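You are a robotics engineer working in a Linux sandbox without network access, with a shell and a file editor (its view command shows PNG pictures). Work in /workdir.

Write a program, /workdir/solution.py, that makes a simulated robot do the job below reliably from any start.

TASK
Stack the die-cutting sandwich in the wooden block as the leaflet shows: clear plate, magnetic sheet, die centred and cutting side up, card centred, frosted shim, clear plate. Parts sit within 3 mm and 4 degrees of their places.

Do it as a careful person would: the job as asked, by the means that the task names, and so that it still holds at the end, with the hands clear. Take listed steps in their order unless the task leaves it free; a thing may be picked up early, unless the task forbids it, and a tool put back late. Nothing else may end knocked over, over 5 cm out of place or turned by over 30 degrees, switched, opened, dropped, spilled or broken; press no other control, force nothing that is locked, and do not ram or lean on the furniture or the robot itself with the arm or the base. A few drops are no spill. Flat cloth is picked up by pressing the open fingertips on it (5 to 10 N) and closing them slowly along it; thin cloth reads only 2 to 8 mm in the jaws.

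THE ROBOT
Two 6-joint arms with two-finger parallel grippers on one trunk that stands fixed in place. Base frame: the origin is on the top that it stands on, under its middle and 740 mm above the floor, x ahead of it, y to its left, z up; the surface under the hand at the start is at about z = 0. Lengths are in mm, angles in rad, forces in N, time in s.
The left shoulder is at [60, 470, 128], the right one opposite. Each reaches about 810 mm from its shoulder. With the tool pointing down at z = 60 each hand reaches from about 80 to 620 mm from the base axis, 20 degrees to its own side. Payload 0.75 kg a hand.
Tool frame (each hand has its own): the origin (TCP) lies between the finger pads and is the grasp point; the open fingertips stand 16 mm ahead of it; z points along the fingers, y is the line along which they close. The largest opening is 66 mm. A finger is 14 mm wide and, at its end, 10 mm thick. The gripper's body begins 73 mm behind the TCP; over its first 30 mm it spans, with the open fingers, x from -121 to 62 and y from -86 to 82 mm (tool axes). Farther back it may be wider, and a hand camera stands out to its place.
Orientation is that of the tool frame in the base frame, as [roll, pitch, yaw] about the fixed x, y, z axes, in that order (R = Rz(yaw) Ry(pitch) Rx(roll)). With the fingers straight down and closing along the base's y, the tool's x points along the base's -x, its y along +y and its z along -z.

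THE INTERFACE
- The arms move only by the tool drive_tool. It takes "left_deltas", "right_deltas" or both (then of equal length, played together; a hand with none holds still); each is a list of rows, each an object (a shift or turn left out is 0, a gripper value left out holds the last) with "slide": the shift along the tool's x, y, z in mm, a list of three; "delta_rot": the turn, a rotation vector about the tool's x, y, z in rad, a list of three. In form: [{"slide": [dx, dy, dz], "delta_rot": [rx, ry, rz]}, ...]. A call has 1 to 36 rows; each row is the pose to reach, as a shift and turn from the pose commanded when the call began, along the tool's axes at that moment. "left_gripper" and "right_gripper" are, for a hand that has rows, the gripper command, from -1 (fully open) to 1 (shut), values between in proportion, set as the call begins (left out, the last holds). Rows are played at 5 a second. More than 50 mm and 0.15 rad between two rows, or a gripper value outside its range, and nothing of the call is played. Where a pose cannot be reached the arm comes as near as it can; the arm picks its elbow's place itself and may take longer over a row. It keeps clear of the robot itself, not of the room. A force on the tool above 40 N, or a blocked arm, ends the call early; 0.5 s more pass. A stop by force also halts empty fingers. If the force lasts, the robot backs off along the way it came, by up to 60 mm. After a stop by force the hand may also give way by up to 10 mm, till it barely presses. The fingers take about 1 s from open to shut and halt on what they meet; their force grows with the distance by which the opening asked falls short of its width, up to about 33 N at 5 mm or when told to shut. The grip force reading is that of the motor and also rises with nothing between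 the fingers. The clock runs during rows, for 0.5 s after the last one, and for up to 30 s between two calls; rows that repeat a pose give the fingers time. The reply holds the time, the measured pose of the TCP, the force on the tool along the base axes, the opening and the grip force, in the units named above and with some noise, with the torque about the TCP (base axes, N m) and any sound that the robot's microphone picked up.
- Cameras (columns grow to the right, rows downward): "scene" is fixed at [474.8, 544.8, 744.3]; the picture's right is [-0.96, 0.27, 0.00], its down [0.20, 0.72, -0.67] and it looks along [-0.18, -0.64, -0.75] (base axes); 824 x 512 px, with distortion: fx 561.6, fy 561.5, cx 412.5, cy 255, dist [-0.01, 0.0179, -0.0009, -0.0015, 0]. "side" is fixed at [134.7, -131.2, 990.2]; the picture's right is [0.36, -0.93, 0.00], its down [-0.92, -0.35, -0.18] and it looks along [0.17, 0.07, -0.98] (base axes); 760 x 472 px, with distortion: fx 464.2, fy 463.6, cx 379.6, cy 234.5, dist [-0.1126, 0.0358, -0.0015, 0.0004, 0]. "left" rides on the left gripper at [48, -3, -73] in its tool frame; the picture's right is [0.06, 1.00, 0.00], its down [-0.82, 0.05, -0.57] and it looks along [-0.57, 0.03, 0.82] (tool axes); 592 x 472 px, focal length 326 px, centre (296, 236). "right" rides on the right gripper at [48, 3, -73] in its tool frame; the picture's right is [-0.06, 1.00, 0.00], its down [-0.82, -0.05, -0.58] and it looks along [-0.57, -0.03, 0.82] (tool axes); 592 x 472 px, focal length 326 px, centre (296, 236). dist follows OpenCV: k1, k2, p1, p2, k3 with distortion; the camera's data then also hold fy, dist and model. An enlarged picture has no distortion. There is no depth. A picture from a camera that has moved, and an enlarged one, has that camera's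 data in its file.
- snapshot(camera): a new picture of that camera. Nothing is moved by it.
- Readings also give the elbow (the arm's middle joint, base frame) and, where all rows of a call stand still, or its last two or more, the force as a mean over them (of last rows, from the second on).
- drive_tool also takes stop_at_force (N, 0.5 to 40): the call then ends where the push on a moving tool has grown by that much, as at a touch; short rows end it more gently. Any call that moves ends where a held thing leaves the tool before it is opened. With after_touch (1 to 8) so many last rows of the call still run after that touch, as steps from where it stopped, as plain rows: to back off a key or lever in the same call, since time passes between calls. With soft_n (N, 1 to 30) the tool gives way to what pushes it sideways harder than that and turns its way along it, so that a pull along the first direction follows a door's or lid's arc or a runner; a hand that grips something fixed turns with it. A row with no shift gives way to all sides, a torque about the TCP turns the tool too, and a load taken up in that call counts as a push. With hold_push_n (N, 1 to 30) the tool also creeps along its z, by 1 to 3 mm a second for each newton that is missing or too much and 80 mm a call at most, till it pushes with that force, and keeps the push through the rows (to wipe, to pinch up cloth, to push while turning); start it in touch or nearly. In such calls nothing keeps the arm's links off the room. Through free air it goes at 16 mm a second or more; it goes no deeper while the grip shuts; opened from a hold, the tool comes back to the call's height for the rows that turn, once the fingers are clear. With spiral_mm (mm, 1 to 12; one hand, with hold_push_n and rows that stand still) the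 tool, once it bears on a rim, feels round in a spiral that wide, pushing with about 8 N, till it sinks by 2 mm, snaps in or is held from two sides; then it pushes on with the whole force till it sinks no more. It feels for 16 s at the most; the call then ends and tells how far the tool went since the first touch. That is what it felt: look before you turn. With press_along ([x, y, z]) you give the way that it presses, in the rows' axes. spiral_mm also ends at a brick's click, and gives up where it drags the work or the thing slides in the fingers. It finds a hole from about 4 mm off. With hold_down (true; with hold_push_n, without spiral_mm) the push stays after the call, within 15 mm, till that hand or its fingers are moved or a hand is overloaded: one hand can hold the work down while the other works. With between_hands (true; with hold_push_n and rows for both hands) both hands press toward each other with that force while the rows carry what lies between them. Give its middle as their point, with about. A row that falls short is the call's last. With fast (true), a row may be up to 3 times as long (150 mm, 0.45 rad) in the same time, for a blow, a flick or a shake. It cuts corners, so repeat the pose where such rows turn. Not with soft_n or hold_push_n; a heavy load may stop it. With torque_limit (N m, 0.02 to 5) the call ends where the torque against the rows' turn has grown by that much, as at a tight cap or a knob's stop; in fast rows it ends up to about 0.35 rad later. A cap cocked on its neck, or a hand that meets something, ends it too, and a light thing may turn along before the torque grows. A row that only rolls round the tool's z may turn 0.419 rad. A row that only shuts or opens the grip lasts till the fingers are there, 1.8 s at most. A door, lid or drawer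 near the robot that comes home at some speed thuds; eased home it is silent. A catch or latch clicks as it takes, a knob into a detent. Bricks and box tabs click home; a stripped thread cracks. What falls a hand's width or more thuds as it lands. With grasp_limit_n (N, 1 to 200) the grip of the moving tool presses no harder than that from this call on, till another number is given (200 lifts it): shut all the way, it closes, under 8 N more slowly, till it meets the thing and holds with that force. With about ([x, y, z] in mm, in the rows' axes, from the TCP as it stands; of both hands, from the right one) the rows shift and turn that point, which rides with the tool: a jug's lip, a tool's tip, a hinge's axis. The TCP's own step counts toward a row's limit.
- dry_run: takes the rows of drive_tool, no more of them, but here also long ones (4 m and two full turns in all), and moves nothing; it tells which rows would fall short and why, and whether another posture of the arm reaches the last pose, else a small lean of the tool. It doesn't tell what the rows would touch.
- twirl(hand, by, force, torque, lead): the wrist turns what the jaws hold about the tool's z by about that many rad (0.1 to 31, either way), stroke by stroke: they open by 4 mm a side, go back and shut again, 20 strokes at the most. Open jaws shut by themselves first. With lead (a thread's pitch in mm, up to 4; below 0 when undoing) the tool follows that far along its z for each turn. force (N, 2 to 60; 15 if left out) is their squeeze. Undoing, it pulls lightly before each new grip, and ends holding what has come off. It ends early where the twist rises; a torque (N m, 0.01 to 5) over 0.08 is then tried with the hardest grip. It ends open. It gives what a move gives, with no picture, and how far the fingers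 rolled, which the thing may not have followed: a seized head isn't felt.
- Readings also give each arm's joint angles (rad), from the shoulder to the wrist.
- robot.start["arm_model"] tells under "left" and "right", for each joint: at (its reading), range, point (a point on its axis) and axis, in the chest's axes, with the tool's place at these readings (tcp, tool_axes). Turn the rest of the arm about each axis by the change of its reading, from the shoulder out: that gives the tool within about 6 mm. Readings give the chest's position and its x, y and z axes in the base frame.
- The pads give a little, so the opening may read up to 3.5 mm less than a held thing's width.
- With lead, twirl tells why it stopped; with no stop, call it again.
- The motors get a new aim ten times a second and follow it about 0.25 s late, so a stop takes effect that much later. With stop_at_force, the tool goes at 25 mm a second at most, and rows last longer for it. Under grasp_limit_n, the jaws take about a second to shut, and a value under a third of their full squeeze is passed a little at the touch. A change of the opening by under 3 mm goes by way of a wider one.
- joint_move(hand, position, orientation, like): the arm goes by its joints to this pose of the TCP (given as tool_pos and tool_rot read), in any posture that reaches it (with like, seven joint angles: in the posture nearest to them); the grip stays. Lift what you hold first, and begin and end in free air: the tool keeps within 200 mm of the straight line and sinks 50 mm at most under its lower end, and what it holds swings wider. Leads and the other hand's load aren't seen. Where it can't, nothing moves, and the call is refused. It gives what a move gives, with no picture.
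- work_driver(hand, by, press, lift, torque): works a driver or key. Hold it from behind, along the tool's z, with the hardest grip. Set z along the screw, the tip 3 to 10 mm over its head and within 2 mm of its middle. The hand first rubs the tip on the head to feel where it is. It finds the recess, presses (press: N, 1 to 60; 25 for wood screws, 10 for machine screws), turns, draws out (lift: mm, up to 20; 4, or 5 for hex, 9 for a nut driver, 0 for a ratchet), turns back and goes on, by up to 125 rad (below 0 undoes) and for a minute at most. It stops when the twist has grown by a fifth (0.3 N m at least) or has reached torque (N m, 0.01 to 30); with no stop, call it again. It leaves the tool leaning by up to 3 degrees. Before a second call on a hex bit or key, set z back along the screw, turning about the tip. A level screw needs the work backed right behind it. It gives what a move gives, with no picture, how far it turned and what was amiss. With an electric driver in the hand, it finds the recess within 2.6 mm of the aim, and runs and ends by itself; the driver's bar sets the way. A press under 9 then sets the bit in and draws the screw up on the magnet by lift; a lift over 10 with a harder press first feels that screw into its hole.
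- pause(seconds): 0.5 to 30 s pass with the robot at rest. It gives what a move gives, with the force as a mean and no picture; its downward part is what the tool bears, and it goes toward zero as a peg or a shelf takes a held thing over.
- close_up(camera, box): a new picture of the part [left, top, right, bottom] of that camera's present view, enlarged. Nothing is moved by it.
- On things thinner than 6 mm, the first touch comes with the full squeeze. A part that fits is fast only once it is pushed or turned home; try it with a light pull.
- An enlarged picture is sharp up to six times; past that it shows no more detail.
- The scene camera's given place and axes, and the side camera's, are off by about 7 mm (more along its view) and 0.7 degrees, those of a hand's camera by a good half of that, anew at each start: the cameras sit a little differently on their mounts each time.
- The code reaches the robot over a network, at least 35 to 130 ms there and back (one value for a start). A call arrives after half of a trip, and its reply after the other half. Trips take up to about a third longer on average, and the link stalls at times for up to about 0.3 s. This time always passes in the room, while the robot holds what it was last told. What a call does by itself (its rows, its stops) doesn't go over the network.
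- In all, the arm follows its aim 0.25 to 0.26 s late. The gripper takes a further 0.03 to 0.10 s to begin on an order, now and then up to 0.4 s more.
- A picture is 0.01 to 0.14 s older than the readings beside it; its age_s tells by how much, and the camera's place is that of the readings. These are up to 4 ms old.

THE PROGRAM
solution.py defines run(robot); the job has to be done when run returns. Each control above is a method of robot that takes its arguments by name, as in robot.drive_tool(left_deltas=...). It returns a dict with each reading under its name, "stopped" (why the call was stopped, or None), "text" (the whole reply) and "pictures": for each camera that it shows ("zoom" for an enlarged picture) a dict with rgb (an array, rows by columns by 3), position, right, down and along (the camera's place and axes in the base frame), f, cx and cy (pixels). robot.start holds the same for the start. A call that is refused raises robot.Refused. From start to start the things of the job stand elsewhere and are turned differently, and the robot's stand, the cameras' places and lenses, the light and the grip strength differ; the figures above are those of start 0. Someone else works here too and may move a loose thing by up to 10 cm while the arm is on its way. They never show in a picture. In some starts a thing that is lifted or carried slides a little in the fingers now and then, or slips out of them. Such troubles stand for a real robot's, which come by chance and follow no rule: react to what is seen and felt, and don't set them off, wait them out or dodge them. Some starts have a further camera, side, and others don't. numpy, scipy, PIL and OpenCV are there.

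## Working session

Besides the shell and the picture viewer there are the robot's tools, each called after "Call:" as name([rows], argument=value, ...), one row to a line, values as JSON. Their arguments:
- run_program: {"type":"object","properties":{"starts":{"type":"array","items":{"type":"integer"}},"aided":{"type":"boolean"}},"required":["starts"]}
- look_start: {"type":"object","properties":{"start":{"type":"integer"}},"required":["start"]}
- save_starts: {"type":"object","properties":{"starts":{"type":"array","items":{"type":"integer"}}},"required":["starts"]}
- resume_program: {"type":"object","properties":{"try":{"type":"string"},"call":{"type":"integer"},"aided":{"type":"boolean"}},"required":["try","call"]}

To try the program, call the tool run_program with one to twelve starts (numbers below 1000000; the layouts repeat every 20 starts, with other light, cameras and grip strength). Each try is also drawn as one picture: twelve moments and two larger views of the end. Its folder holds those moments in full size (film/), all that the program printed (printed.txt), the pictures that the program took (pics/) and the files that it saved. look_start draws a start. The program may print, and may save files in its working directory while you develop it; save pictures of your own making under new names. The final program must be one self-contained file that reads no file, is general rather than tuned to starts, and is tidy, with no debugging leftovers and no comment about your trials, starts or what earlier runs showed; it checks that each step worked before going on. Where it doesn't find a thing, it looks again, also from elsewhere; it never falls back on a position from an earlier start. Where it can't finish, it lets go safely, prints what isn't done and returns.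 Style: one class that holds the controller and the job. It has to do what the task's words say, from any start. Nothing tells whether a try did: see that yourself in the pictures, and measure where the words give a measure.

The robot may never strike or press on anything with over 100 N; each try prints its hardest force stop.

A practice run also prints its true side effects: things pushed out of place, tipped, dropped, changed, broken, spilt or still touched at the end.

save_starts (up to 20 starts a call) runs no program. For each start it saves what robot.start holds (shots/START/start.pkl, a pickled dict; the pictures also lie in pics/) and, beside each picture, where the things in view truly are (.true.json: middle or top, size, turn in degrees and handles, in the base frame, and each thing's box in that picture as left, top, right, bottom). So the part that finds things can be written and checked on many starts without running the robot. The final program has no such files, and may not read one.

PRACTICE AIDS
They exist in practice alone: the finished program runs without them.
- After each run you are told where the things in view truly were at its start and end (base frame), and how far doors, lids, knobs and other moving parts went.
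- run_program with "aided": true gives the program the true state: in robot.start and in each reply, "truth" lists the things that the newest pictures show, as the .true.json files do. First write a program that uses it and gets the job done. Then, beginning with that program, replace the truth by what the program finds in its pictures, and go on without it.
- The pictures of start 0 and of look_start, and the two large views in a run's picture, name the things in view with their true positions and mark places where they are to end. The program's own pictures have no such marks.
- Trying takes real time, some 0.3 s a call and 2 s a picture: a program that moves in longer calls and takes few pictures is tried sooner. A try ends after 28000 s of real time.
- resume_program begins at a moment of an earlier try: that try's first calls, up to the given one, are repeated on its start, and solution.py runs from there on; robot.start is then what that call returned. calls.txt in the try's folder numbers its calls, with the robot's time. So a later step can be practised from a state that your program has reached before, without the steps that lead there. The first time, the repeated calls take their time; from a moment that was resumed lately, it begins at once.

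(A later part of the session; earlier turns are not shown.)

```bash
cd /workdir && cat head.py arms.py
```

```text
STACK = ("lower plate", "magnet", "die", "card", "shim", "upper plate")
SEAT = dict(zip(STACK, (26, 29, 30, 32, 33, 34)))
GRIP_DEPTH = dict(zip(STACK, (7.0, 7.0, 5.5, 6.5, 7.0, 6.0)))
SQUEEZE = 20
RELEASE_GAP = 3.0
CARRY_HEIGHT = 64.0
WRIST_TO_TIP = 216.0
PATIENCE = 260
HALF_TURN = level(0, 0, 0, np.pi)


def kind_of(name):
    return name.split()[-1]


def offset(pose, place):
    """Shift and turn, along a place's own axes, from it to the pose of a symmetric thing."""
    pose = inverse(place) @ pose
    return twist(np.eye(4), pose if pose[0, 0] > 0 else pose @ HALF_TURN)


def near(pose, place, across, up=np.inf, tilt=np.inf):
    off = offset(pose, place)
    return np.hypot(*off[:2]) < across and abs(off[2]) < up and np.hypot(*off[3:5]) < tilt


def grip_on(along, lean, spin):
    """The tip frame in a part's frame, with the fingertips' lowest corners level with its underside."""
    return frame(turn([0, 0, spin]) @ turn([0, -lean, 0]) @ DOWN, (along, 0, 4.9 * abs(np.sin(lean))))


def hand_points(width, opening):
    """Points on the underside of the hand (tip frame), with the jaws anywhere from this width to so much wider."""
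    fingers = [(x, side * (width / 2 + y), -up) for up in (0, 4, 9, 16, 26, 40) for side in (-1, 1)
               for x in np.linspace(-4.9 - 0.364 * up, 4.9 + 0.2 * up, 3) for y in np.linspace(0, opening / 2 + 1.9 + 0.437 * up, 4)]
    return np.vstack([fingers, np.mgrid[-121:62:20j, -86:86:20j, -79:-78].reshape(3, -1).T])


class Sandwich:
    def __init__(self, robot):
        self.robot = robot
        self.state = robot.start
        self.first = robot.start["pictures"]
        self.model = robot.start["arm_model"]
        self.chest = np.array(robot.start["chest position"], float)
        self.base = shift(z=-2 * MAT_HALF[2])
        self.bias = {h: np.zeros(6) for h in HANDS}
        self.aim = {h: self.rest_aim(h) for h in HANDS}
        self.error = {h: np.zeros(6) for h in HANDS}
        self.nominal = {h: inverse(self.read(h)) @ camera_frame(self.first[h]) for h in HANDS}
        self.mount, self.swing_middle, self.parked, self.anchored = {}, {}, set(), set()
        self.poses, self.homes, self.taken_from = {}, {}, {}
        self.placings = dict.fromkeys(STACK, 0)
        self.doubted, self.just_seen, self.unsure = set(), set(), []
        self.shaken, self.patience = False, PATIENCE
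        self.hand = self.held = self.hold = None

    def note(self, *words):
        pass

    # The arms

    def read(self, hand):
        R = Rotation.from_euler("xyz", self.state[hand + "_tool_rot"]).as_matrix()
        return frame(R, self.state[hand + "_tool_pos"]) @ shift(*TIP_IN_TOOL)

    def tip(self, hand):
        return nudged(self.base @ self.read(hand), self.error[hand])

    def to_base(self, hand, goal):
        return inverse(self.base) @ nudged(goal, -self.error[hand])

    def gap(self, hand):
        return self.state[hand + "_finger_gap"]

    def shoulder(self, hand):
        return self.chest + self.model[hand]["point"][1]

    def stretch(self, hand, goal):
        """Distance from the shoulder to the wrist with the tip at the goal."""
        return np.linalg.norm(carry(inverse(self.base) @ goal, (0, 0, -WRIST_TO_TIP)) - self.shoulder(hand))

    def outward(self, hand, pose):
        return unit((pose[:3, 3] - carry(self.base, self.shoulder(hand))) * (1, 1, 0))

    def facing(self, hand, pose, grip=frame(DOWN)):
        """The same pose of a symmetric thing, so turned that a hand with this grip on it faces away from the shoulder."""
        return pose if self.outward(hand, pose) @ (pose @ grip)[:3, 0] < 0 else pose @ HALF_TURN

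    def jacobian(self, hand):
        model, angles = self.model[hand], self.state[hand + "_joint angles"]
        T, tip, columns = frame(p=self.chest), self.read(hand)[:3, 3], []
        for i in JOINTS:
            axis, point = unit(np.array(model["axis"][i])), np.array(model["point"][i])
            now = T[:3, :3] @ axis
            columns.append(np.r_[np.cross(now, tip - carry(T, point)), now])
            R = turn(axis * (angles[i] - model["at"][i]))
            T = T @ frame(R, point - R @ point)
        return np.array(columns).T

    def lag(self, hand):
        """How far each joint's command is ahead of the joint."""
        return np.linalg.solve(self.jacobian(hand), twist(self.read(hand), self.aim[hand]))

    def friction(self, hand):
        """The middle and half width of the band of lags in which each joint sticks."""
        out = np.linalg.norm((self.read(hand)[:3, 3] - self.shoulder(hand))[:2])
        middle, band = np.array([(0, -0.048 * out, -5, 0, -3, 0), (5.5, 4 + 0.024 * out, 9.5, 4, 3, 5.5)]) / 1000
        return middle + self.bias[hand], band

    def rest_aim(self, hand):
        """The command under which the arm would rest where it is."""
        return nudged(self.read(hand), self.jacobian(hand) @ self.friction(hand)[0])

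    def drive(self, hand, aims, **options):
        """Play poses of the tip frame (base frame) as rows."""
        way = twist(self.aim[hand], aims[0])
        count = int(max(np.linalg.norm(way[:3]) / 25, np.linalg.norm(way[3:]) / 0.1)) + 1
        aims = [nudged(self.aim[hand], way * k / count) for k in range(1, count)] + aims
        tool = shift(*TIP_IN_TOOL)
        steps = [tool @ inverse(self.aim[hand]) @ aim @ inverse(tool) for aim in aims]
        rows = [{"slide": T[:3, 3].tolist(), "delta_rot": Rotation.from_matrix(T[:3, :3]).as_rotvec().tolist()} for T in steps]
        self.state = self.robot.drive_tool(**{hand + "_deltas": rows}, **options)
        self.aim[hand] = aims[-1]
        self.parked.discard(hand)
        if self.state["stopped"]:
            self.aim[hand] = self.read(hand)
            self.bias[hand] -= self.friction(hand)[0]  # a stopped arm is held where it is, sag included
            raise RuntimeError(f"the {hand} arm was stopped: {self.state['stopped']}")

    def travel(self, hand, goal, stride=40.0, **options):
        """Go straight to the goal through free air, to within about a centimetre."""
        start, goal = self.aim[hand], self.to_base(hand, goal)
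        bearings = [np.arctan2(*(T[:3, 3] - self.shoulder(hand))[1::-1]) for T in (start, goal)]
        wrists = [wrap(yaw_of(T) - np.pi - bearing) for T, bearing in zip((start, goal), bearings)]
        swing = wrap(bearings[1] - bearings[0]) + wrists[1] - wrists[0]
        out = np.linalg.norm((goal[:3, 3] - self.shoulder(hand))[:2])
        sag = out * (5e-5 * out - self.bias[hand][1])
        way = twist(start, frame(turn([0, 0, -swing]) @ goal[:3, :3], goal[:3, 3] + (0, 0, sag)))
        count = int(min(35, 2 + 1.5 * max(np.linalg.norm(way[:3]) / stride, (abs(swing) + np.linalg.norm(way[3:])) / 0.14)))
        eased = [t * t * (3 - 2 * t) for t in np.arange(1, count + 1) / count]
        self.drive(hand, [nudged(nudged(start, way * t), np.r_[0, 0, 0, 0, 0, swing * t]) for t in eased], **options)

    def align(self, hand, goal, within=1.0, tries=6):
        """Settle over a place with every joint's friction taken up the way that a descent from there will move it."""
        J, (middle, band) = self.jacobian(hand), self.friction(hand)
        sense = np.sign(np.linalg.solve(J, np.r_[0, 0, -1, 0, 0, 0] + 2e-5 * J @ (1, 0, 0, 1, 0, 1)))
        sense[:3] = 1
        lag = middle + sense * band
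        for k in range(tries):
            J = self.jacobian(hand)
            aim = nudged(self.to_base(hand, goal), J @ lag)
            self.drive(hand, [nudged(aim, -J @ (sense * band * back)) for back in (2.8, 2.8, 2.8, 1.4, 0.7, 0.3, 0, 0)])
            off = twist(self.tip(hand), goal)
            if off[2] < -22:
                raise RuntimeError(f"something is in the {hand} hand's way")
            lag = lag + (0.7 if k else 1.0) * np.linalg.solve(J, off)
            self.note("align", k, off[:3], np.degrees(off[3:]), self.lag(hand) * 1000)
            if np.max(np.abs(off) / (1.2, 1.2, 3, 0.007, 0.007, 0.005)) < within * (1 + 0.15 * k):
                break
        self.bias[hand] += 0.5 * np.clip(lag - middle - sense * band, -0.01, 0.01)
        self.swing_middle[hand] = self.lag(hand)[0] - band[0]

    def glide(self, hand, goal, stop=0.0):
        """Descend toward the goal in steps that turn no loaded joint back, till it is stop below or the hand is held up."""
        owed, stuck = 0.0, 0
        for _ in range(24):
            J, here, band = self.jacobian(hand), self.read(hand)[:3, 3], self.friction(hand)[1]
            off = self.to_base(hand, goal)[:3, 3] - here
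            left = -off[2] - stop
            self.note("glide", off, np.degrees(twist(self.tip(hand), goal)[3:]), self.lag(hand) * 1000)
            if left < 0.4:
                return
            drop = min(left, np.clip(0.5 * left, 1.3, 5.0))
            out, arm = unit((here - self.shoulder(hand)) * (1, 1, 0)), np.linalg.norm(J[:3, 0])
            sinking, reaching = (np.linalg.solve(J, np.r_[way, 0, 0, 0]) for way in ((0, 0, -drop), out))
            least = max(-0.8 * sinking[1] / reaching[1], -0.08 * sinking[2] / reaching[2], 0) if reaching[1] < 0 \
                else max(0.8 * sinking[1] / reaching[1], 0.05 * drop)
            radial = np.clip(0.7 * off @ out, -least, -0.8 * sinking[2] / reaching[2])
            swing = off @ J[:3, 0] / arm ** 2
            lead = np.sign(swing) * band[0] * (0.8 + 0.15 * stuck) + 0.7 * swing if abs(swing * arm) > 0.35 else 0.0
            step = np.r_[(0, 0, -drop) + radial * out, 0, 0, 0] + J[:, 0] * (self.swing_middle[hand] + lead - self.lag(hand)[0])
            self.drive(hand, [nudged(self.aim[hand], step * t) for t in (0.5, 1)])
            went = self.read(hand)[:3, 3] - here
            stuck = min(stuck + 1, 4) if lead and abs(went @ J[:3, 0]) < 0.15 * arm else 0
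            owed = max(0.0, owed + drop + went[2])
            if owed > (4.5 if left < 2 else 9):
                return

    def settle(self, hand):
        """End a descent by easing the shoulder, which would otherwise creep on."""
        self.drive(hand, [nudged(self.aim[hand], -0.5 * self.jacobian(hand)[:, 1] * self.friction(hand)[1][1])])
        self.note("settle", self.tip(hand)[:3, 3])

    def rise(self, hand, height, **options):
        """Go straight up after a descent, with the joints' friction turned round first."""
        J, (_, band) = self.jacobian(hand), self.friction(hand)
        lifting = np.linalg.solve(J, np.r_[0, 0, 1, 0, 0, 0])
        slack = J @ (band * (0, -1.2, -1.1, 0, 1.3 * np.sign(lifting[4]), 0))
        here = self.tip(hand)
        way = twist(self.read(hand), self.to_base(hand, self.in_reach(hand, shift(z=height) @ here)))
        count = int(5 + height / 12)
        shares = np.arange(1, count + 1) / count
        self.drive(hand, [nudged(self.aim[hand], slack * min(1, count * t / 2) + way * t * t) for t in shares], **options)
        self.note("rise", self.tip(hand)[:3, 3], self.gap(hand))

    def jaws(self, hand, gap, **options):
        return {hand + "_gripper": float(np.clip(1 - 2 * gap / FULL_GAP, -1, 1)), **options}

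    def set_jaws(self, hand, gap, rows=5, **options):
        self.drive(hand, [self.aim[hand]] * rows, **self.jaws(hand, gap, **options))
        self.note("jaws", self.tip(hand)[:3, 3])

    def park(self, hand):
        if hand not in self.parked:
            goal = self.base @ frame(DOWN, self.shoulder(hand) * (1, 1.04, 0) + (150, 0, 250))
            here = self.tip(hand)
            if here[2, 3] < 110:
                self.travel(hand, self.in_reach(hand, shift(z=120 - here[2, 3]) @ here))
            self.travel(hand, goal)
            self.parked.add(hand)

    def in_reach(self, hand, goal):
        return shift(*self.outward(hand, goal) * 1.1 * min(0.0, 580 - self.stretch(hand, goal))) @ goal

    def use(self, hand):
        for other in set(HANDS) - {hand}:
            self.park(other)
        self.hand = hand

    # The cameras

    def look(self, hand, detail=None):
        """A picture by the hand's camera, and an enlarged one round a point. The mat's grid tells where the hand truly is."""
        pic = self.robot.snapshot(camera=hand)["pictures"][hand]
        pics = [pic]
        guess = self.tip(hand) @ self.mount[hand]
        if detail is not None:
            size = np.array(pic["rgb"].shape[1::-1])
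            corner = np.clip(pixels(pic, carry(inverse(guess), detail)) - size / 6, 0, size * 2 / 3)
            pics.append(self.robot.close_up(camera=hand, box=np.r_[corner, corner + size / 3].astype(int).tolist())["pictures"]["zoom"])
        camera = camera_on_grid(pic, guess)
        if camera is not None:
            self.error[hand] = twist(self.base @ self.read(hand), camera @ inverse(self.mount[hand]))
        for each in pics:
            each.update(pose=self.tip(hand) @ self.mount[hand] @ inverse(camera_frame(pic)) @ camera_frame(each), whole=pic["rgb"],
                        sure=camera is not None, gap=self.gap(hand), mount=self.mount[hand])
        return pics

    def calibrate(self, hand):
        """Find how the camera sits on the hand from where it sees the fingers."""
        pic = self.first[hand]
        for gap in (56, 46, FULL_GAP, None):
            self.mount[hand] = camera_on_hand(pic, self.nominal[hand], self.gap(hand))
            if self.mount[hand] is not None:
                return
            if gap is None:
                raise RuntimeError(f"the {hand} camera doesn't show the fingers clearly")
            self.set_jaws(hand, gap)
            pic = self.robot.snapshot(camera=hand)["pictures"][hand]

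    def find_mat(self):
        """Take the mat's middle and axes, as the scene camera shows them, for the frame that the job is done in."""
        height, width = self.first["scene"]["rgb"].shape[:2]
        for hand in (None, *HANDS):
            if hand:
                self.park(hand)
            pic = self.robot.close_up(camera="scene", box=[0, 0, width, height])["pictures"]["zoom"]
            mat = mat_pose({**pic, "pose": self.base @ camera_frame(pic)}, carry(self.base, (300, 0, 0)))
            if mat is not None:
                self.base = inverse(mat) @ self.base
                return
        raise LookupError("the mat isn't in sight")

    def overview(self, hand):
        """A picture from over the hand's end of the mat. The mat's outline tells which squares of the grid are seen."""
        self.use(hand)
        side = 1 if hand == "left" else -1
        for height in (190, 170, 130, 100):
            vantage = self.in_reach(hand, level(0, 290 * side, height, -side * np.pi / 2) @ frame(DOWN))
            self.travel(hand, vantage, **self.jaws(hand, FULL_GAP))
            pic = self.look(hand)[0]
            if pic["sure"]:
                repeat = grid_repeat(pic)
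                step = self.error[hand][:2] + repeat[:2]
                self.note("anchor", hand, self.error[hand][:2], repeat)
                for other in self.anchored:
                    self.error[other][:2] -= step
                self.base, self.error[hand][:2], pic["pose"] = shift(*step) @ self.base, 0, shift(*repeat) @ pic["pose"]
                self.anchored.add(hand)
                if np.linalg.norm(twist(self.tip(hand), vantage)[:2]) < 45:
                    return pic
        raise LookupError(f"the {hand} camera doesn't show the mat's grid")
```

```bash
cd /workdir && head -c 29000 tail.py
```

```text
    def sightings(self, pics, kind, z):
        """The places in some overviews where a thing of this kind may lie, the likeliest first."""
        found = []
        for _, pose in sorted((option for pic in pics for option in search(pic, kind, np.zeros(2), 340, z)), key=lambda option: -option[0]):
            if (np.abs(pose[:2, 3]) < MAT_HALF[:2] + 50).all() and not any(near(pose, other, 50) for other in found):
                found.append(pose)
        return found

    def survey(self):
        """Find everything roughly."""
        for hand in HANDS:
            self.calibrate(hand)
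        self.find_mat()
        pics = [self.overview(hand) for hand in HANDS]
        for kind in SIZE:
            found = self.sightings(pics, kind, 0 if kind == "block" else RISER)
            if len(found) < 1 + (kind == "plate"):
                raise LookupError(f"the {kind} isn't in sight")
            if kind == "plate":
                self.poses["lower plate"], self.poses["upper plate"] = sorted(found[:2], key=lambda pose: pose[1, 3])
            else:
                self.poses[kind] = found[0] @ level(0, 0, 0, np.pi / 2 * (kind == "die"))
        self.homes = {name: self.poses[name] for name in STACK}
        self.unsure = ["block"]
        self.use(self.plan(STACK[0], self.seat(STACK[0]))[1] or self.hand)
        self.note("survey", *[(name[:5], pose[:2, 3].round().astype(int).tolist(), round(np.degrees(yaw_of(pose)))) for name, pose in self.poses.items()])

    # Where things are

    def solids(self, but, opaque=False):
        """What things can lie on and the hand can meet, or what hides things."""
        solids = [box for name, pose in self.poses.items() if name not in (but, self.held) and not (opaque and "plate" in name)
                  for box in boxes(kind_of(name), pose, -0.3 * opaque)]
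        if opaque:
            return solids + self.load(self.tip(self.hand)) * (but != self.held)
        return solids + [(shift(z=-MAT_HALF[2]), MAT_HALF)] + [box for name, home in self.homes.items() for box in risers(name, home)]

    def load(self, tip):
        return boxes(self.held, tip @ self.hold, 1.0) if self.held in SIZE else []

    def seat(self, name):
        return self.poses["block"] @ shift(z=SEAT[name])

    def on_block(self, pose):
        return (np.abs(offset(pose, self.poses["block"])[:2]) < (70, 35)).all() and pose[2, 3] > 20

    def seated(self, name):
        """Whether the part lies in its place. One that has been set right before is judged more mildly."""
        off = offset(self.poses[name], self.seat(name))
        limit = min(1.9 + 0.3 * self.placings[name], 2.7) if name == "die" else 2.7
        return np.hypot(*off[:2]) < limit and abs(off[2]) < 2.5 and np.hypot(*off[3:5]) < 0.05 and abs(off[5]) < 0.058

    def block_is_at(self, pose):
        """Note the block's pose; what lies on it goes along."""
        old = self.poses["block"]
        pose = pose if pose[:3, 0] @ old[:3, 0] > 0 else pose @ HALF_TURN
        self.poses.update({name: pose @ inverse(old) @ self.poses[name] for name in STACK if self.on_block(self.poses[name])}, block=pose)

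    def viewpoint(self, name, pose, earlier):
        """A place for the hand, away from those of earlier pictures, from which its camera has the most of a thing in sight."""
        hand, kind = self.hand, kind_of(name)
        points, screens = carry(pose, outline(kind, (0, 0, 1000))[0]), boxes("block", self.poses["block"], -1) * (name != "block")
        if name != "block" and near(pose, self.seat(name), 15):
            pose, kind, screens = self.poses["block"], "block", []
        radial, lengthwise = np.arctan2(*self.outward(hand, pose)[1::-1]), yaw_of(self.facing(hand, pose))
        height = 100 if kind == "block" else 75 if near(pose, self.homes[name], 15) else 105
        options = []
        for yaw, aside in itertools.product((lengthwise, radial, radial - 0.8, radial + 0.8), (0, -45, 45, -85, 85)):
            tip = self.in_reach(hand, level(*pose[:2, 3], 0, yaw) @ frame(DOWN, (35 - SIZE[kind][0] / 2, aside, height)))
            view = {**self.first[hand], "pose": tip @ self.mount[hand], "mount": self.mount[hand],
                    "gap": self.gap(hand) if self.held else FULL_GAP}
            seen = in_sight(view, points, screens + self.load(tip)).mean()
            again = sum(ramp(np.linalg.norm(twist(view["pose"], camera)[:2]), 90, 30) for camera in earlier)
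            options.append((abs(aside) / 600 + 0.1 * abs(wrap(yaw - (radial if kind == "die" else lengthwise))) + again - seen, tip))
        return min(options, key=lambda option: option[0])[1]

    def view(self, name, place, earlier=()):
        """Pictures of a place from close by. Those of the block are also used to check where it is."""
        if not self.held:
            self.use(min(HANDS, key=lambda hand: max(self.stretch(hand, place @ frame(DOWN)), 620) + (hand != self.hand)))
        closing = name == STACK[-1] and self.on_block(place)
        for _ in range(3):
            self.travel(self.hand, self.viewpoint(name, place, earlier), **({} if self.held else self.jaws(self.hand, FULL_GAP)))
            pics = self.look(self.hand, carry(self.facing(self.hand, self.seat(name)), (75, 0, 2)) if closing else None)
            if pics[0]["sure"]:
                break
            earlier = [*earlier, pics[0]["pose"]]
        if name != "block" and near(place, self.poses["block"], 110):
            pose, share = self.fitted(pics[:1], "block", self.poses["block"], (4, 4, 0, 0, 0, 0.03))
            if share < 0.55 and self.on_block(place):
                pose, share = self.recognise(pics[:1], "block", self.poses["block"])
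            if share > 0.55:
                self.block_is_at(pose)
        return pics

    def mistaken(self, name, pose):
        """Whether a pose found for a part is that of another with the same outline. In the stack, colour tells all but the plates."""
        stacked, size = self.on_block(pose), SIZE[kind_of(name)][:2]
        twins = [other for other in STACK if other != name and SIZE[kind_of(other)][:2] == size and ("plate" in name or not stacked)]
        return any(near(pose, self.poses[other], *((5, 5, 0.1) if stacked else (15, 10, 0.2))) for other in twins)

    def fitted(self, pics, name, guess, reach):
        pose, share = fit(pics, kind_of(name), guess, reach, self.solids(name, opaque=True))
        if "plate" in name and not np.any([in_sight(pic, carry(pose, ((-76, 0, 3), (76, 0, 3)))) for pic in pics], axis=0).all():
            share -= 0.15
        return pose, 0.0 if self.mistaken(name, pose) else share

    def lying_near(self, pics, name, guess):
        """The pose of a thing near the guess, if possible one in which it rests on what is under it, and how well its edges are met."""
        kind, solids = kind_of(name), [(middle, half) for middle, half in self.solids(name) if middle[2, 3] - half[2] < guess[2, 3] + 0.5]
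        pose, share = self.fitted(pics, name, guess, (12, 12, 0, 0, 0, 0.12))
        rest = resting(kind, pose, solids)
        if not near(rest, pose, np.inf, 0.5, 0.01):
            rest, met = self.fitted(pics, name, rest, (8, 8, 0, 0, 0, 0.05))
            if met > share - 0.1:
                pose, share = rest, met
        if kind == "block" and share < 0.8:
            free, met = self.fitted(pics, name, pose, (3, 3, 3, 0.03, 0.03, 0.02))
            if met > share + 0.06:
                return free, met - 0.06
        return pose, share

    def recognise(self, pics, name, place, radius=120):
        """The best pose for a thing in these pictures within radius of a place, however it lies, and how well it is met."""
        kind, solids = kind_of(name), self.solids(name)
        if kind == "block":
            guesses = search(pics[-1], kind, place[:3, 3], radius + 30, 0, self.load(self.tip(self.hand)))
            return max((self.lying_near(pics, name, guess) for _, guess in guesses), key=lambda option: option[1])
        options = [(place, 0.0)]
        screens = self.solids(name, opaque=True)
        for _, guess in hunt_die(pics[0], place[:3, 3], radius, screens) if kind == "die" else \
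                hunt(pics, kind, place[:3, 3], radius, solids, screens, lambda pose: not self.mistaken(name, pose)):
            free, met = self.fitted(pics, name, guess, (3, 3, 3, 0.1, 0.04, 0.04))
            options.append((free, met - 0.1))
            rests = (level(*free[:2, 3], 0, yaw_of(free)), resting(kind, free, solids))
            options += [self.fitted(pics, name, rest, (3, 3, 0, 0, 0, 0.03)) for rest in rests if near(rest, free, 1, 4, 0.3 if kind == "die" else 0.1)]
        self.note("options", *[(np.r_[p[:3, 3], np.degrees(np.arccos(min(1, p[2, 2])))].round().astype(int).tolist(), round(float(s), 2)) for p, s in options[1:]])
        return max(options, key=lambda option: option[1] + 0.1 * near(option[0], place, 8, 4))

    def places(self, name):
        """Where else to look for a thing, the likeliest place first."""
        last = self.poses[name]
        origin = self.taken_from.get(name, last)
        yield nudged(last, np.r_[twist(last, origin)[:2] / 2, 0, 0, 0, 0])
        yield origin
        if not self.held:
            yield from self.sightings([self.overview(hand) for hand in HANDS], kind_of(name), 0)[:3]
        yield self.poses["block"]
        for y, x in itertools.product((-200, -70, 70, 200), (-70, 70)):
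            yield level(x, y, 0, np.pi / 2)

    def seek(self, name, pic):
        """The pose of a thing that isn't lying as expected: the first that holds good from two sides, or else the best."""
        best, taken = (None, 0.42), [pic["pose"]]
        for place in itertools.chain([self.poses[name]], self.places(name)):
            pics = self.view(name, place, taken)[:1] if pic is None else [pic]
            (pose, share), pic = self.recognise(pics, name, place), None
            for _ in range(2):
                self.note("seek", name, len(pics), pose[:3, 3], np.degrees(offset(pose, level(0, 0, 0, 0))[3:]), share)
                if share > 0.25 and (len(pics) == 1 or share < 0.7):
                    pics = self.view(name, pose, [each["pose"] for each in pics])[:1] + pics
                    pose, share = self.recognise(pics[:2], name, pose, 40)
            taken += [each["pose"] for each in pics]
            best = max(best, (pose, share), key=lambda option: option[1])
            if share > 0.55:
                break
        if best[0] is None:
            raise LookupError(f"the {name} isn't to be found")
        return best[0]

    def locate(self, name):
        """Find a thing with the hand's camera and note its pose."""
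        seating = name != "block" and near(self.poses[name], self.seat(name), 15)
        pics = self.view(name, self.seat(name) if seating else self.poses[name])
        place = self.seat(name) if seating else self.poses[name]
        if seating and name == STACK[-1]:
            pose, share = place, float(rim_shows(pics[-1], place))
        else:
            pose, share = self.lying_near(pics[:1], name, place)
        self.note("recognise", name, pose[:3, 3], np.degrees(offset(pose, level(0, 0, 0, 0))[3:]), share)
        as_expected = name == "block" or near(pose, place if seating else self.homes[name], 15, 1.5, 0.04)
        if share < (0.6 if name in ("block", "die") else 0.7) or not as_expected:
            pose = self.seek(name, pics[0])
        if name == "block":
            return self.block_is_at(pose)
        if name == "die":
            turned = yaw_of(pose) - yaw_of(self.poses[name])
            pose = pose @ level(0, 0, 0, wrap(turned, np.pi / 3) - turned)
        self.poses[name] = pose
        self.doubted.discard(name)
        if name not in self.taken_from and near(pose, self.homes[name], 15, 1):
            self.homes[name] = pose
        if name in STACK[-2:] and self.seated(name):
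            card, share = fit(pics[:1], "card", self.poses["card"], (12, 6, 0, 0, 0, 0.12), veiled=True)
            self.note("veiled card", offset(card, self.seat("card"))[[0, 1, 5]] * (1, 1, 57.3), share)
            if share > 0.6:
                self.poses["card"] = card
                self.doubted.discard("card")
        if self.on_block(pose):
            self.note("OFFSET", name, offset(pose, self.seat(name)) * (1, 1, 1, 57.3, 57.3, 57.3), self.seated(name))

    # Taking and setting down

    def clearance(self, name, tip, opening, margin=4.0, width=None):
        """How far the hand could sink from this pose, keeping a margin to what stands higher than the fingertips."""
        points, solids = carry(tip, hand_points(SIZE[kind_of(name)][1] if width is None else width, opening)), self.solids(name)
        points = points[points[:, 2] < max(tip[2, 3] + 20, 70)]
        under, beside = heights(solids, points, 1.5), heights(solids, points, margin)
        return (points[:, 2] - np.where(beside > tip[2, 3] + 5, beside, under)).min()

    def hover(self, name, tip, gap):
        """Come to rest over a pose of the tip, higher than whatever stands near it."""
        hand, height = self.hand, max(12, 7 - self.clearance(name, tip, 12, margin=14, width=max(gap - 12, 0)))
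        self.travel(hand, self.in_reach(hand, shift(z=max(height + 14, 58 - tip[2, 3])) @ tip), **self.jaws(hand, gap))
        self.look(hand)
        self.align(hand, shift(z=height) @ tip, within=1.5)

    def plan(self, name, target):
        """The cost, hand, grip, spare opening and depth with which the part is best taken to be set down at the target."""
        kind, options = kind_of(name), []
        spins = np.radians(np.arange(15, 180, 30) if kind == "die" else (0,))
        alongs = np.arange(-0.8, 0.81, 0.1) * SIZE[kind][0] / 2 if kind != "die" else (0,)
        for hand, along, lean, spin in itertools.product(HANDS, alongs, np.radians(np.arange(-20, 41, 5)), spins):
            grip = grip_on(along, lean, spin)
            pose = self.facing(hand, self.poses[name], grip)
            roll = np.arctan2((pose @ grip)[2, 1], -(pose @ grip)[2, 2])
            grip = grip @ frame(turn([roll, 0, 0])) @ shift(z=SIZE[kind][1] / 2 * abs(np.sin(roll)))
            tips = [pose @ grip, self.facing(hand, target, grip) @ grip]
            stretches = np.array([self.stretch(hand, shift(z=20) @ tip) for tip in tips])
            cost = (np.maximum(stretches - (545, 520), 0) ** 2).sum() / 400 + 3 * np.maximum(stretches - 585, 0).sum()
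            cost += sum(17 * np.arccos(min(1, -tip[2, 2])) ** 2 + 0.26 * (1 + self.outward(hand, tip) @ tip[:3, 0]) ** 2 for tip in tips)
            cost += (along / 15) ** 2 + 0.7 * (hand != self.hand) + 4 * (kind == "die" and abs(np.cos(spin)) > 0.3)
            options += [(cost + 8 * (opening < 12), hand, grip, opening, tips) for opening in (12, 7) if abs(roll) < 0.38]
        best = (np.inf, None, None, None, 0.0)
        for cost, hand, grip, opening, (taking, setting) in sorted(options, key=lambda option: option[0]):
            if cost >= best[0]:
                break
            room = self.clearance(name, taking, opening, opening / 3)
            if room > -0.6 and self.clearance(name, shift(z=2.5 + grip[2, 3].clip(None, 0) * -2) @ setting, 7) > 0:
                depth = np.clip(room - 1, 0, GRIP_DEPTH[name])
                askew = min((grip[0, 3] / 10) ** 2 + (grip[0, 2] / 0.04) ** 2 + (grip[1, 2] / 0.04) ** 2, 20) * (room < 1.3)
                best = min(best, (cost + askew + 1.5 * max(5 - depth, 0), hand, grip, opening, depth), key=lambda option: option[0])
        if best[1]:
            self.note("plan", name, best[0], best[1], best[2][:3, 3], np.degrees(np.arcsin(best[2][:2, 2])), np.degrees(yaw_of(best[2])), best[3], best[4])
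        return best

    def pick(self, name, grip, opening):
        """Take the part by its long edges, as deep as there is room for, and note its pose in the tip frame."""
        hand, kind = self.hand, kind_of(name)
        pose = self.facing(hand, self.poses[name], grip)
        self.hover(name, pose @ grip, SIZE[kind][1] + opening)
        pose, share = fit(self.look(hand), kind, pose, (4, 4, 0, 0, 0, 0.02), self.solids(name, opaque=True))
        self.note("hover", name, pose[:3, 3], share)
        if share < 0.25:
            raise RuntimeError(f"the {name} is no longer where it was")
        room = max(self.clearance(name, pose @ grip, opening, 1.5), 0)
        press = -0.3 * SIZE[kind][2] if self.on_block(pose) else 1.0  # a press on the stack would tip it
        sink = min(room - 1, GRIP_DEPTH[name]) if room > 1.3 else room + press
        self.unsure, self.just_seen, self.taken_from[name], self.poses[name] = [name], set(), pose, pose
        if self.on_block(pose):
            self.doubt_stack(pose)
        self.glide(hand, shift(z=-sink) @ pose @ grip)
        self.settle(hand)
        self.held, self.hold = name, inverse(self.tip(hand)) @ pose
        self.set_jaws(hand, 0, rows=8, grasp_limit_n=SQUEEZE)
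        self.hold = inverse(self.tip(hand)) @ pose
        self.hold[1, 3] = 0
        self.note("shut", name, self.gap(hand), twist(grip, inverse(self.hold))[:3], room)
        if not self.holding():
            raise RuntimeError(f"the fingers missed the {name}")

    def way_out(self, name):
        """The shortest slide that leaves the part lying flat on the mat with room for the fingers, or else the longest."""
        kind, pose, solids = kind_of(name), self.poses[name], self.solids(name)
        length, width, _ = SIZE[kind]
        beside = np.array([np.mgrid[-14:15:4, -1:1:21j, 0:1].reshape(3, -1).T * (1, width / 2 + 24, 1) + (along * length, 0, 0)
                           for along in ((0,) if kind == "die" else (-0.2, 0, 0.2))])
        options = []
        for angle in yaw_of(self.poses["block"]) + np.radians(np.arange(0, 360, 15)):
            step, last = np.array([np.cos(angle), np.sin(angle), 0]), max(resting(kind, pose, solids)[2, 3], pose[2, 3])
            for slide in range(12, 120, 6):
                there = resting(kind, shift(*step * slide) @ pose, solids)
                if there[2, 3] > last + 0.5 or (np.abs(there[:2, 3]) > np.maximum(MAT_HALF[:2] - 30, np.abs(pose[:2, 3]) + 50)).any():
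                    break
                last = there[2, 3]
                free = last < 0.1 and (heights(solids, carry(there, beside)) < last + 0.1).all(1).any()
                room = min(np.hypot(*np.maximum(np.abs(carry(inverse(self.poses["block"]), point)[:2]) - (95, 42), 0)) for point in carry(there, beside[:, 0]))
                far = min(self.stretch(hand, there @ frame(DOWN)) for hand in HANDS)
                options.append(((slide if free else 300 + slide / 2 + 5 * last - 4 * min(room, 30)) + 3 * max(0, far - 530), step * slide))
        if not options:
            raise RuntimeError(f"the {name} is caught where it lies")
        return min(options, key=lambda option: option[0])[1]

    def pressing_pose(self, name, way):
        """The hand and the pose of its shut fingertips on the part, low on one that leans, from which it is free to slide."""
        pose, (length, width, height) = self.poses[name], SIZE[kind_of(name)]
        spots = carry(pose, np.mgrid[-0.4:0.4:5j, -0.38:0.38:5j, 1:2].reshape(3, -1).T * (length, width, height))
        options = []
        for hand, spot, lean, spin in itertools.product(HANDS, spots, np.radians((0, 10, 20, 30)), (-0.8, 0, 0.8)):
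            tip = level(*spot, np.arctan2(*self.outward(hand, pose)[1::-1])) @ grip_on(0, lean, spin)
            far = max(self.stretch(hand, shift(*part * way) @ tip) for part in (0, 1))
            aside = np.linalg.norm(np.cross(spot - pose[:3, 3], unit(way))) + 0.3 * np.linalg.norm(spot - pose[:3, 3])
            options.append((max(0, far - 550) + 30 * lean + 3 * (hand != self.hand) + abs(spin) + 2 * spot[2] + 0.3 * aside, hand, tip))
        for _, hand, tip in sorted(options, key=lambda option: option[0]):
            sliding = (shift(*part * (way + (0, 0, height - tip[2, 3]))) @ tip for part in (0, 0.5, 1))
            if all(self.clearance(name, there, 0, 6, width=0) > -1 for there in sliding):
                return hand, tip
        raise RuntimeError(f"the {name} is out of the fingers' reach")

    def drag(self, name):
        """Slide a part that can't be gripped into the open, with the shut fingertips pressed on it."""
        way = self.way_out(name)
        hand, tip = self.pressing_pose(name, way)
        self.note("DRAG", name, hand, way, tip[:3, 3])
        self.use(hand)
        self.hover(name, tip, 0)
        self.unsure, self.just_seen = [name], set()
        self.doubt_stack(self.poses[name])
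        self.glide(hand, shift(z=0.5) @ tip)
        self.drive(hand, [self.aim[hand]] * 5, hold_push_n=4)
        step = self.base[:3, :3].T @ (1.15 * way + 7 * unit(way))
        shares = np.linspace(0, 1, min(int(np.linalg.norm(step) / 2.5), 35) + 1)
        self.drive(hand, [shift(*step * share) @ self.aim[hand] for share in shares], hold_push_n=4)
        self.poses[name] = resting(kind_of(name), shift(*way) @ self.poses[name], self.solids(name))
        self.drive(hand, [shift(z=up) @ self.aim[hand] for up in (10, 20, 35, 50, 60)])
        J, (middle, band) = self.jacobian(hand), self.friction(hand)
        risen = nudged(self.read(hand), J @ (middle + band * np.sign(np.linalg.solve(J, np.r_[0, 0, 1, 0, 0, 0]))))
        self.aim[hand] = self.aim[hand] @ shift(z=(inverse(self.aim[hand]) @ risen)[2, 3])  # pushing has moved the command

    def gripping(self):
        return self.gap(self.hand) > 5 and self.state[self.hand + "_gripper_force"] > 1.5

    def holding(self):
        width = SIZE[kind_of(self.held)][1] * abs(self.hold[1, 1] if self.held != "die" else 1)
        return abs(self.gap(self.hand) + 0.8 - width) < 3 and self.gripping()

    def see_held(self, pics):
        """Find how the part sits in the fingers now."""
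        kind, tip = kind_of(self.held), self.tip(self.hand)
        if not self.holding():
            raise RuntimeError(f"the {self.held} slipped out")
        believed = tip @ self.hold
        if kind == "die":
            pose, share = fit(pics[:1], kind, believed, (7, 7, 7, 0, 0, 0.1))
        else:
            pose, share = fit(pics, kind, believed, (2, 0.5, 0.7, 0, 0.02, 0.01))
        if share < 0.7 and kind != "die":
            slid = fit(pics[:1], kind, believed, (10, 1, 8, 0.05, 0.15, 0.03))[0]
            slid, met = fit(pics, kind, slid, (1.5, 0.5, 0.7, 0, 0.02, 0.01))
            self.note("slid?", twist(np.eye(4), inverse(believed) @ slid) * (1, 1, 1, 57.3, 57.3, 57.3), met, share)
            if met > share + 0.25:
                pose, share = slid, met
        self.note("held", twist(np.eye(4), inverse(believed) @ pose) * (1, 1, 1, 57.3, 57.3, 57.3), share, self.gap(self.hand))
        if share > 0.45:
            self.hold = inverse(tip) @ pose

    def over(self, target, height=None):
        """The pose of the tip that holds its part over the target: at the given height, or else where it is let go."""
        tip = target @ inverse(self.hold)
        if height is not None:
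            return shift(z=height - target[2, 3]) @ tip
        return shift(z=(0.8 if self.held == "die" else RELEASE_GAP) + max(0, -self.clearance(self.held, tip, 7))) @ tip

    def carry_over(self, target):
        """Lift the part over the block's height and take it to above the target."""
        hand = self.hand
        points = carry(self.tip(hand) @ self.hold, outline(kind_of(self.held), (0, 0, -1000))[0])
        if points[:, 2].min() < CARRY_HEIGHT - 6:
            self.rise(hand, CARRY_HEIGHT - points[:, 2].min())
        self.travel(hand, self.in_reach(hand, self.over(target, CARRY_HEIGHT)), stride=25)
        self.see_held(self.look(hand))

    def sight_in(self, reach):
        """See how the part sits in the fingers and where the block is; tell how well that was met. With the die
        in hand little of the block shows, and the magnetic sheet in it is the guide."""
        block, guide = self.poses["block"], "magnet" if self.held == "die" else "block"
        pics = self.look(self.hand, carry(block, (75, 0, 40)) if SIZE[kind_of(self.held)][0] > 100 else None)
        self.see_held(pics)
        pose, share = fit(pics, guide, self.poses[guide], (reach, reach, 0, 0, 0, reach / 150), self.solids(guide, opaque=True), either_side=True)
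        self.note("guide", guide, twist(self.poses[guide], pose), share)
        if share > 0.55:
            self.block_is_at(pose @ inverse(self.poses[guide]) @ block)
        return share

    def let_go(self, pose):
        """Ease the squeeze, which would otherwise flick the part aside, open and rise."""
        self.set_jaws(self.hand, 0, grasp_limit_n=1)
        self.set_jaws(self.hand, SIZE[kind_of(self.held)][1] + 7)
        self.poses[self.held], self.held = pose, None
        self.rise(self.hand, 20, grasp_limit_n=SQUEEZE)

    def lay_aside(self):
        """Put the held part back on its risers."""
        hand, name = self.hand, self.held
        target = self.facing(hand, resting(kind_of(name), self.homes[name], self.solids(name)), inverse(self.hold))
        self.carry_over(target)
        self.align(hand, shift(z=14) @ self.over(target), within=2)
        self.glide(hand, self.over(target))
        self.settle(hand)
        self.let_go(target)

    def find_block_again(self):
        """Look for the block from higher up, past the held part."""
        pics = self.view("block", self.poses["block"])
        pose, share = self.recognise(pics, "block", self.poses["block"])
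        self.note("block again", twist(self.poses["block"], pose), share)
        if share > 0.55:
            self.block_is_at(pose)
        return share > 0.55

    def place(self):
        """Lower the held part into its seat, and go round again where it doesn't arrive there well."""
        hand, name, located = self.hand, self.held, False
        for attempt in range(5):
            self.poses["block"] = self.facing(hand, self.poses["block"], inverse(self.hold))
            if self.stretch(hand, self.over(self.seat(name), 53)) > 592:
                return self.lay_aside()
            hop = name in ("die", "card") and near(self.tip(hand) @ self.hold, self.seat(name), 10, 12)
            self.rise(hand, 16) if hop else self.carry_over(self.seat(name))
            self.align(hand, self.over(self.seat(name), 47 if hop else 53))
            if self.sight_in(3) < (0.45 if located else 0.65):
                self.rise(hand, 20)
                if located or not self.find_block_again():
                    self.unsure.append("block")
                    break
                located = True
                continue
            self.glide(hand, self.over(self.seat(name)), stop=5.0)
            self.sight_in(1.5)
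            self.glide(hand, self.over(self.seat(name)))
            self.settle(hand)
            off = twist(self.tip(hand), self.over(self.seat(name)))
            self.note("gate", name, off[:3], np.degrees(off[3:]))
            if np.hypot(*off[:2]) < 1.3 + 0.3 * attempt and off[2] > -2 - 0.5 * attempt:
                self.placings[name] += 1
                return self.let_go(self.seat(name))
        self.lay_aside()

    def doubt_stack(self, place):
        """What is stacked so far has to be checked again if this place of a mishap is close to it."""
        if near(place, self.poses["block"], 170):
            self.doubted |= {name for name in STACK if self.on_block(self.poses[name])}

    def set_down(self):
        """Lower whatever is in the jaws onto what is under them, and let go of it."""
        hand, tip = self.hand, self.tip(self.hand)
        if self.gripping():
            self.glide(hand, shift(z=-self.clearance(self.held, tip, 7, width=self.gap(hand))) @ tip, stop=2.0)
            self.set_jaws(hand, self.gap(hand) + 7, rows=2)
        self.poses[self.held], self.held = resting(kind_of(self.held), tip @ self.hold, self.solids(self.held)), None

    def recover(self):
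        """Get the hand clear after a step has failed, and note what it may have lost or moved."""
        hand = self.hand
        self.doubt_stack(self.tip(hand))
        if self.held and not self.holding():
            self.set_down()
        if self.tip(hand)[2, 3] < 80:
            self.drive(hand, [shift(z=up) @ self.rest_aim(hand) for up in (8, 20, 35, 45)])
        self.just_seen, self.shaken = set(), False

    # The job

    def next_part(self):
        """The part to be moved next, and whether it goes to its seat or is in the way there."""
        name = self.undone()[0]
        in_the_way = [later for later in STACK[STACK.index(name) + 1:] if self.on_block(self.poses[later])]
        return (in_the_way[-1], False) if in_the_way else (name, True)

    def route(self, name, to_seat):
        """The hand, grip and opening for a part, and whether it goes straight to its seat or first to its risers,
        where it can be gripped well."""
        pose = self.poses[name]
     
```

```bash
cd /workdir && tail -c +28700 tail.py; echo ------; cat harness.py; sed -n 106,156p vis.py
```

```text
        return (in_the_way[-1], False) if in_the_way else (name, True)

    def route(self, name, to_seat):
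        """The hand, grip and opening for a part, and whether it goes straight to its seat or first to its risers,
        where it can be gripped well."""
        pose = self.poses[name]
        if to_seat:
            cost, hand, grip, opening, depth = self.plan(name, self.seat(name))
            firm = cost < 30 and depth > 4 and near(pose, level(*pose[:3, 3], 0), 1, tilt=0.06) and not self.on_block(pose)
            if hand and (firm or near(pose, self.homes[name], 8, 1, 0.03) or
                         near(pose, self.seat(name), 15, 3, 0.1) and STACK[STACK.index(name) - 1] not in self.doubted):
                return hand, grip, opening, True
        return *self.plan(name, self.homes[name])[1:4], False

    def advance(self):
        """Take the next part to where it has to go, once it and what shows of a doubted stack under it have been looked at."""
        name, to_seat = self.next_part()
        hand, grip, opening, straight = self.route(name, to_seat)
        below = STACK[:STACK.index(name)]
        showing = set(below[-1:] * (not self.on_block(self.poses[name])))
        showing |= {"magnet"} & set(below) if not self.on_block(self.poses["shim"]) else set()
        if to_seat and showing & self.doubted:
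            self.unsure = sorted(showing & self.doubted, key=STACK.index)
        elif name not in self.just_seen:
            self.use(hand or self.hand)
            self.unsure = [name]
        elif hand is None:
            self.drag(name)
        else:
            self.use(hand)
            self.pick(name, grip, opening)
            self.place() if straight else self.lay_aside()

    def step(self):
        """Do the next thing that is needed."""
        if not self.homes:
            self.survey()
        elif self.shaken:
            self.recover()
        elif self.held:
            self.lay_aside()
        elif self.unsure:
            self.locate(self.unsure[-1])
            self.just_seen.add(self.unsure.pop())
        else:
            self.advance()

    def attempt(self, action, *arguments):
        """Do something; a failure is noted and uses up patience, most of all a thing that wasn't found."""
        self.patience -= 1
        try:
            action(*arguments)
        except (LookupError, RuntimeError, ValueError, self.robot.Refused) as trouble:
            print("TROUBLE", trouble)
            self.patience -= 60 if isinstance(trouble, LookupError) else 6
            self.shaken = True

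    def undone(self):
        """The parts that aren't known to lie in their places."""
        return [name for name in STACK if not self.homes or name in self.unsure or not self.seated(name)]

    def run(self):
        while self.undone() and self.patience > 0:
            self.attempt(self.step)
        for action in (self.recover, self.lay_aside, self.set_down):
            if self.held:
                self.attempt(action)
        for hand in HANDS:
            self.attempt(self.park, hand)
        print("not done:", self.undone())


def run(robot):
    Sandwich(robot).run()
------


import pickle, traceback
np.set_printoptions(precision=2, suppress=True, linewidth=220)
LOG, STATES, TRUTH, RESUME, DROPS, LIMIT = [], {}, [], None, {}, 1500


class Spy:
    def __init__(self, robot):
        self.robot, self.start, self.Refused, self.seen, self.n = robot, robot.start, robot.Refused, {}, 0

    def __getattr__(self, name):
        def call(**k):
            if TRUTH and (TRUTH[-1][2] or 0) > LIMIT:
                raise KeyboardInterrupt
            r = getattr(self.robot, name)(**k)
            self.n += 1
            if r.get('stopped') or 'sound' in r['text'].lower() or 'thud' in r['text'].lower():
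                print('   !!', self.n, name, r.get('stopped'), [l for l in r['text'].split('\n') if 'sound' in l.lower() or 'thud' in l.lower()])
            things = r.get('truth') or []
            TRUTH.append((self.n, name, r.get('time_s'), things, r.get('left_finger_gap'), r.get('right_finger_gap')))
            for t in things:
                if 'board' in t['name']:
                    self.board = t
            self.things = things or getattr(self, 'things', [])
            blk = [t for t in things if 'block' in t['name']]
            if blk:
                self.block = blk[0]
            if things and hasattr(self, 'block'):
                a = np.radians(self.block['yaw'])
                for t in things:
                    d = np.array(t['centre']) - self.block['centre']
                    u, v = d[0] * np.cos(a) + d[1] * np.sin(a), -d[0] * np.sin(a) + d[1] * np.cos(a)
                    key = t['name'].split()[-1] + ('2' if 'plate' in t['name'] and t['foot_top_z'][0] > 39 else '')
                    now = (*t['centre'], t['yaw'], t['tilt'])
                    if (key == 'block' or abs(u) < 30 and abs(v) < 30 and t['foot_top_z'][0] < 47) and self.seen.get(key) != now:
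                        self.seen[key] = now
                        print('      >>', self.n, name, key, now if key == 'block' else '(%.1f %.1f) z %s yaw %.0f tilt %s' % (u, v, t['foot_top_z'], wrap(t['yaw'] - self.block['yaw'], 180), t['tilt']))
            return r
        return call


class Traced(Sandwich):
    def note(self, *a):
        a = [round(float(x), 2) if isinstance(x, (float, np.floating)) else x for x in a]
        print('%.0f' % self.state['time_s'], *a)

    def attempt(self, action, *a):
        def traced(*a):
            try:
                action(*a)
            except (ValueError, KeyError, IndexError):
                traceback.print_exc(file=__import__('sys').stdout)
                raise
        super().attempt(traced, *a)

    def keep(self):
        import copy
        STATES[self.robot.n] = copy.deepcopy({k: v for k, v in self.__dict__.items() if k not in ('robot', 'state', 'scene', 'first')})
        STATES[self.robot.n]['state'] = {k: v for k, v in self.state.items() if k not in ('pictures', 'text', 'truth')}

    def drive(self, *a, **k):
        try:
            return super().drive(*a, **k)
        finally:
            self.keep()

    def travel(self, hand, goal, stride=40.0, **k):
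        if self.held and stride == 25 and DROPS.get(self.held):
            share = DROPS[self.held].pop(0)
            here = self.tip(hand)
            length = np.linalg.norm(twist(here, goal)[:2])
            share = 1 - share * min(1, (80 if self.held in ('die', 'card') else 160) / length)
            super().travel(hand, nudged(here, twist(here, goal) * share), stride)
            self.set_jaws(hand, SIZE[kind_of(self.held)][1] + 8, rows=2)
            print('TROUBLE injected drop', self.held, share)
            raise RuntimeError('dropped')
        return super().travel(hand, goal, stride, **k)

    def true(self, name):
        b = getattr(self.robot, 'board', None)
        if not b:
            return []
        W = inverse(level(*b['centre'][:2], 9, wrap(np.radians(b['yaw']), np.pi / 2)))
        key = {'magnet': 'sheet', 'card': 'panel'}.get(name, kind_of(name))
        found = [(carry(W, t['centre']), t) for t in self.robot.things if t['name'].endswith(key)]
        return [(c.round().astype(int).tolist(), round(wrap(t['yaw'] + np.degrees(yaw_of(W)), 180)), t['tilt']) for c, t in sorted(found, key=lambda f: np.linalg.norm(f[0] - self.poses[name][:3, 3]))]

    def locate(self, name):
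        n = len(LOG)
        try:
            super().locate(name)
        finally:
            if len(LOG) > n + 1:
                p = self.poses[name]
                self.note('FOUND', name, '#%d-%d' % (n, len(LOG) - 1), carry(p, (0, 0, SIZE[kind_of(name)][2] / 2)).round().astype(int).tolist(), round(wrap(np.degrees(yaw_of(p)), 180)), round(np.degrees(np.arccos(min(1, p[2, 2])))), 'TRUE', *self.true(name)[:1])

    def look(self, hand, *a, **k):
        pics = super().look(hand, *a, **k)
        LOG.append(dict(pics=[{k: v for k, v in p.items() if k not in ('tones', 'soft')} for p in pics], homes=dict(self.homes), held=self.held, hold=self.hold, things=getattr(self.robot, 'things', None), board=getattr(self.robot, 'board', None), hand=hand, tip=self.tip(hand), poses=dict(self.poses), base=self.base,
                        who=' '.join(f.name for f in traceback.extract_stack()[-3:-1]), t=self.state['time_s']))
        self.note('look #%d' % (len(LOG) - 1), 'c%d' % self.robot.n, LOG[-1]['who'], pics[0]['sure'], self.error[hand][:3], np.degrees(self.error[hand][3:]), 'tip', self.tip(hand)[:3, 3], 'gap', self.gap(hand))
        return pics


def run(robot):
    import io, sys, contextlib
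    out = io.StringIO()
    with contextlib.redirect_stdout(out):
        try:
            if RESUME:
                x = Traced.__new__(Traced); x.__dict__.update(pickle.loads(RESUME)); x.robot = Spy(robot)
                if 'left_tool_pos' in robot.start: x.state = robot.start
                x.first = {c: robot.snapshot(camera=c)['pictures'][c] for c in ('left', 'right', 'scene')}
                experiment(x)
            elif 'experiment' in globals():
                x = Traced(Spy(robot))
                x.survey()
                experiment(x)
            else:
                Traced(Spy(robot)).run()
        except BaseException:
            traceback.print_exc(file=out)
    open('trace.txt', 'w').write(out.getvalue())
    for i in range(0, len(LOG), 20):
        pickle.dump(LOG[i:i + 20], open('log%03d.pkl' % (i // 20), 'wb'))
    pickle.dump(STATES, open('states.pkl', 'wb'))
    pickle.dump((robot.start.get('truth'), TRUTH), open('truth.pkl', 'wb'))
    print('\n'.join(l for l in out.getvalue().split('\n') if l and not l[0].isdigit() and '>>' not in l)[-150:])
    """How much, from 0 to 1, these tones look like a thing of this kind."""
    light, red, blue = np.moveaxis(tone, -1, 0)
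    if kind == "block":
        return ramp(red - blue, 0.25, 0.8) * ramp(red, 0.2, 0.45)
    if kind == "card":
        return ramp(blue - 0.5 * red, 0.08, 0.2) * ramp(red, 0.45, 0.25) * ramp(light, -0.7, -0.3)
    if kind == "magnet":
        return ramp(red, 0.15, 0.4) * ramp(light, -0.2, -0.55) * ramp(blue, -0.05, 0.1)
    if kind == "plate":
        return ramp(red + blue, -0.1, 0.4)
    return ramp(red, 0.15, 0.35) * ramp(blue, -0.02, 0.1) * ramp(light, *((-0.3, 0.1) if kind == "shim" else (-0.8, -0.4)))


def band_passed(image):
    return cv2.GaussianBlur(image, (0, 0), 0.7) - cv2.GaussianBlur(image, (0, 0), 3.0)


@functools.cache
def die_pattern(yaw):
    """The die's scallops and snowflake, one arm of which lies along y before the turn, at a pixel to the millimetre."""
    places = (np.arange(-34, 35)[:, None] + 1j * np.arange(-34, 35)) * np.exp(-1j * yaw)
    arm, lobe = (np.abs(places) * np.exp(1j * np.abs(wrap(np.angle(places) - np.pi / 2, np.pi / count))) for count in (3, 9))
    branch = (arm - 8.4) * np.exp(-0.84j)
    slot = np.minimum(np.abs(arm - np.clip(arm.real, 0, 14.4)), np.abs(branch - np.clip(branch.real, 0, 4.9))) - 1.14
    inside = np.maximum(3.25 - np.abs(lobe - 17.45), 17.8 - np.abs(places))
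    pattern = band_passed(np.float32(ramp(np.minimum(slot, inside), -0.5, 0.5)))[10:-10, 10:-10] * DIE_DISC
    return pattern / np.linalg.norm(pattern)


def die_patch(pic, pose, span):
    """The fine detail of the picture's tones, laid on the plane of a die's face."""
    places = np.mgrid[-span:span + 1, -span:span + 1, 1.2:2][..., 0].transpose(1, 2, 0)
    return band_passed(sample(tones(pic), pixels(pic, carry(inverse(pic["pose"]) @ pose, places))))


def die_near(pic, pose, radius, turns):
    """How much of the die's pattern some blend of the tones explains at best in the plane of a pose, and at which pose."""
    detail = die_patch(pic, pose, radius + 24).transpose(2, 0, 1)[None]
    yaws = (np.arange(turns) / turns - 0.5) * np.pi / 3
    spread = fftconvolve(detail * detail.swapaxes(0, 1), np.float32(DIE_DISC)[None, None], "valid", (2, 3)).transpose(2, 3, 0, 1)
    met = fftconvolve(detail, np.array([die_pattern(yaw) for yaw in yaws])[:, None], "valid", (2, 3)).transpose(2, 3, 1, 0)
    scores = (met * np.linalg.solve(spread + 0.5 * np.eye(3), met)).sum(2)
    x, y, k = np.unravel_index(np.argmax(scores), scores.shape)
    return scores.max(), pose @ level(x - radius, y - radius, 0, yaws[k])


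def fit_die(pics, pose, reach):
    """As fit, but by the die's pattern."""
    pose, free = die_near(pics[0], pose, int(reach[0]), 12)[1], np.eye(6)[np.nonzero(reach)] * (1, 1, 1, 0.05, 0.05, 0.05)
    pattern, step = die_pattern(0.0)[DIE_DISC], np.zeros(len(free))
```

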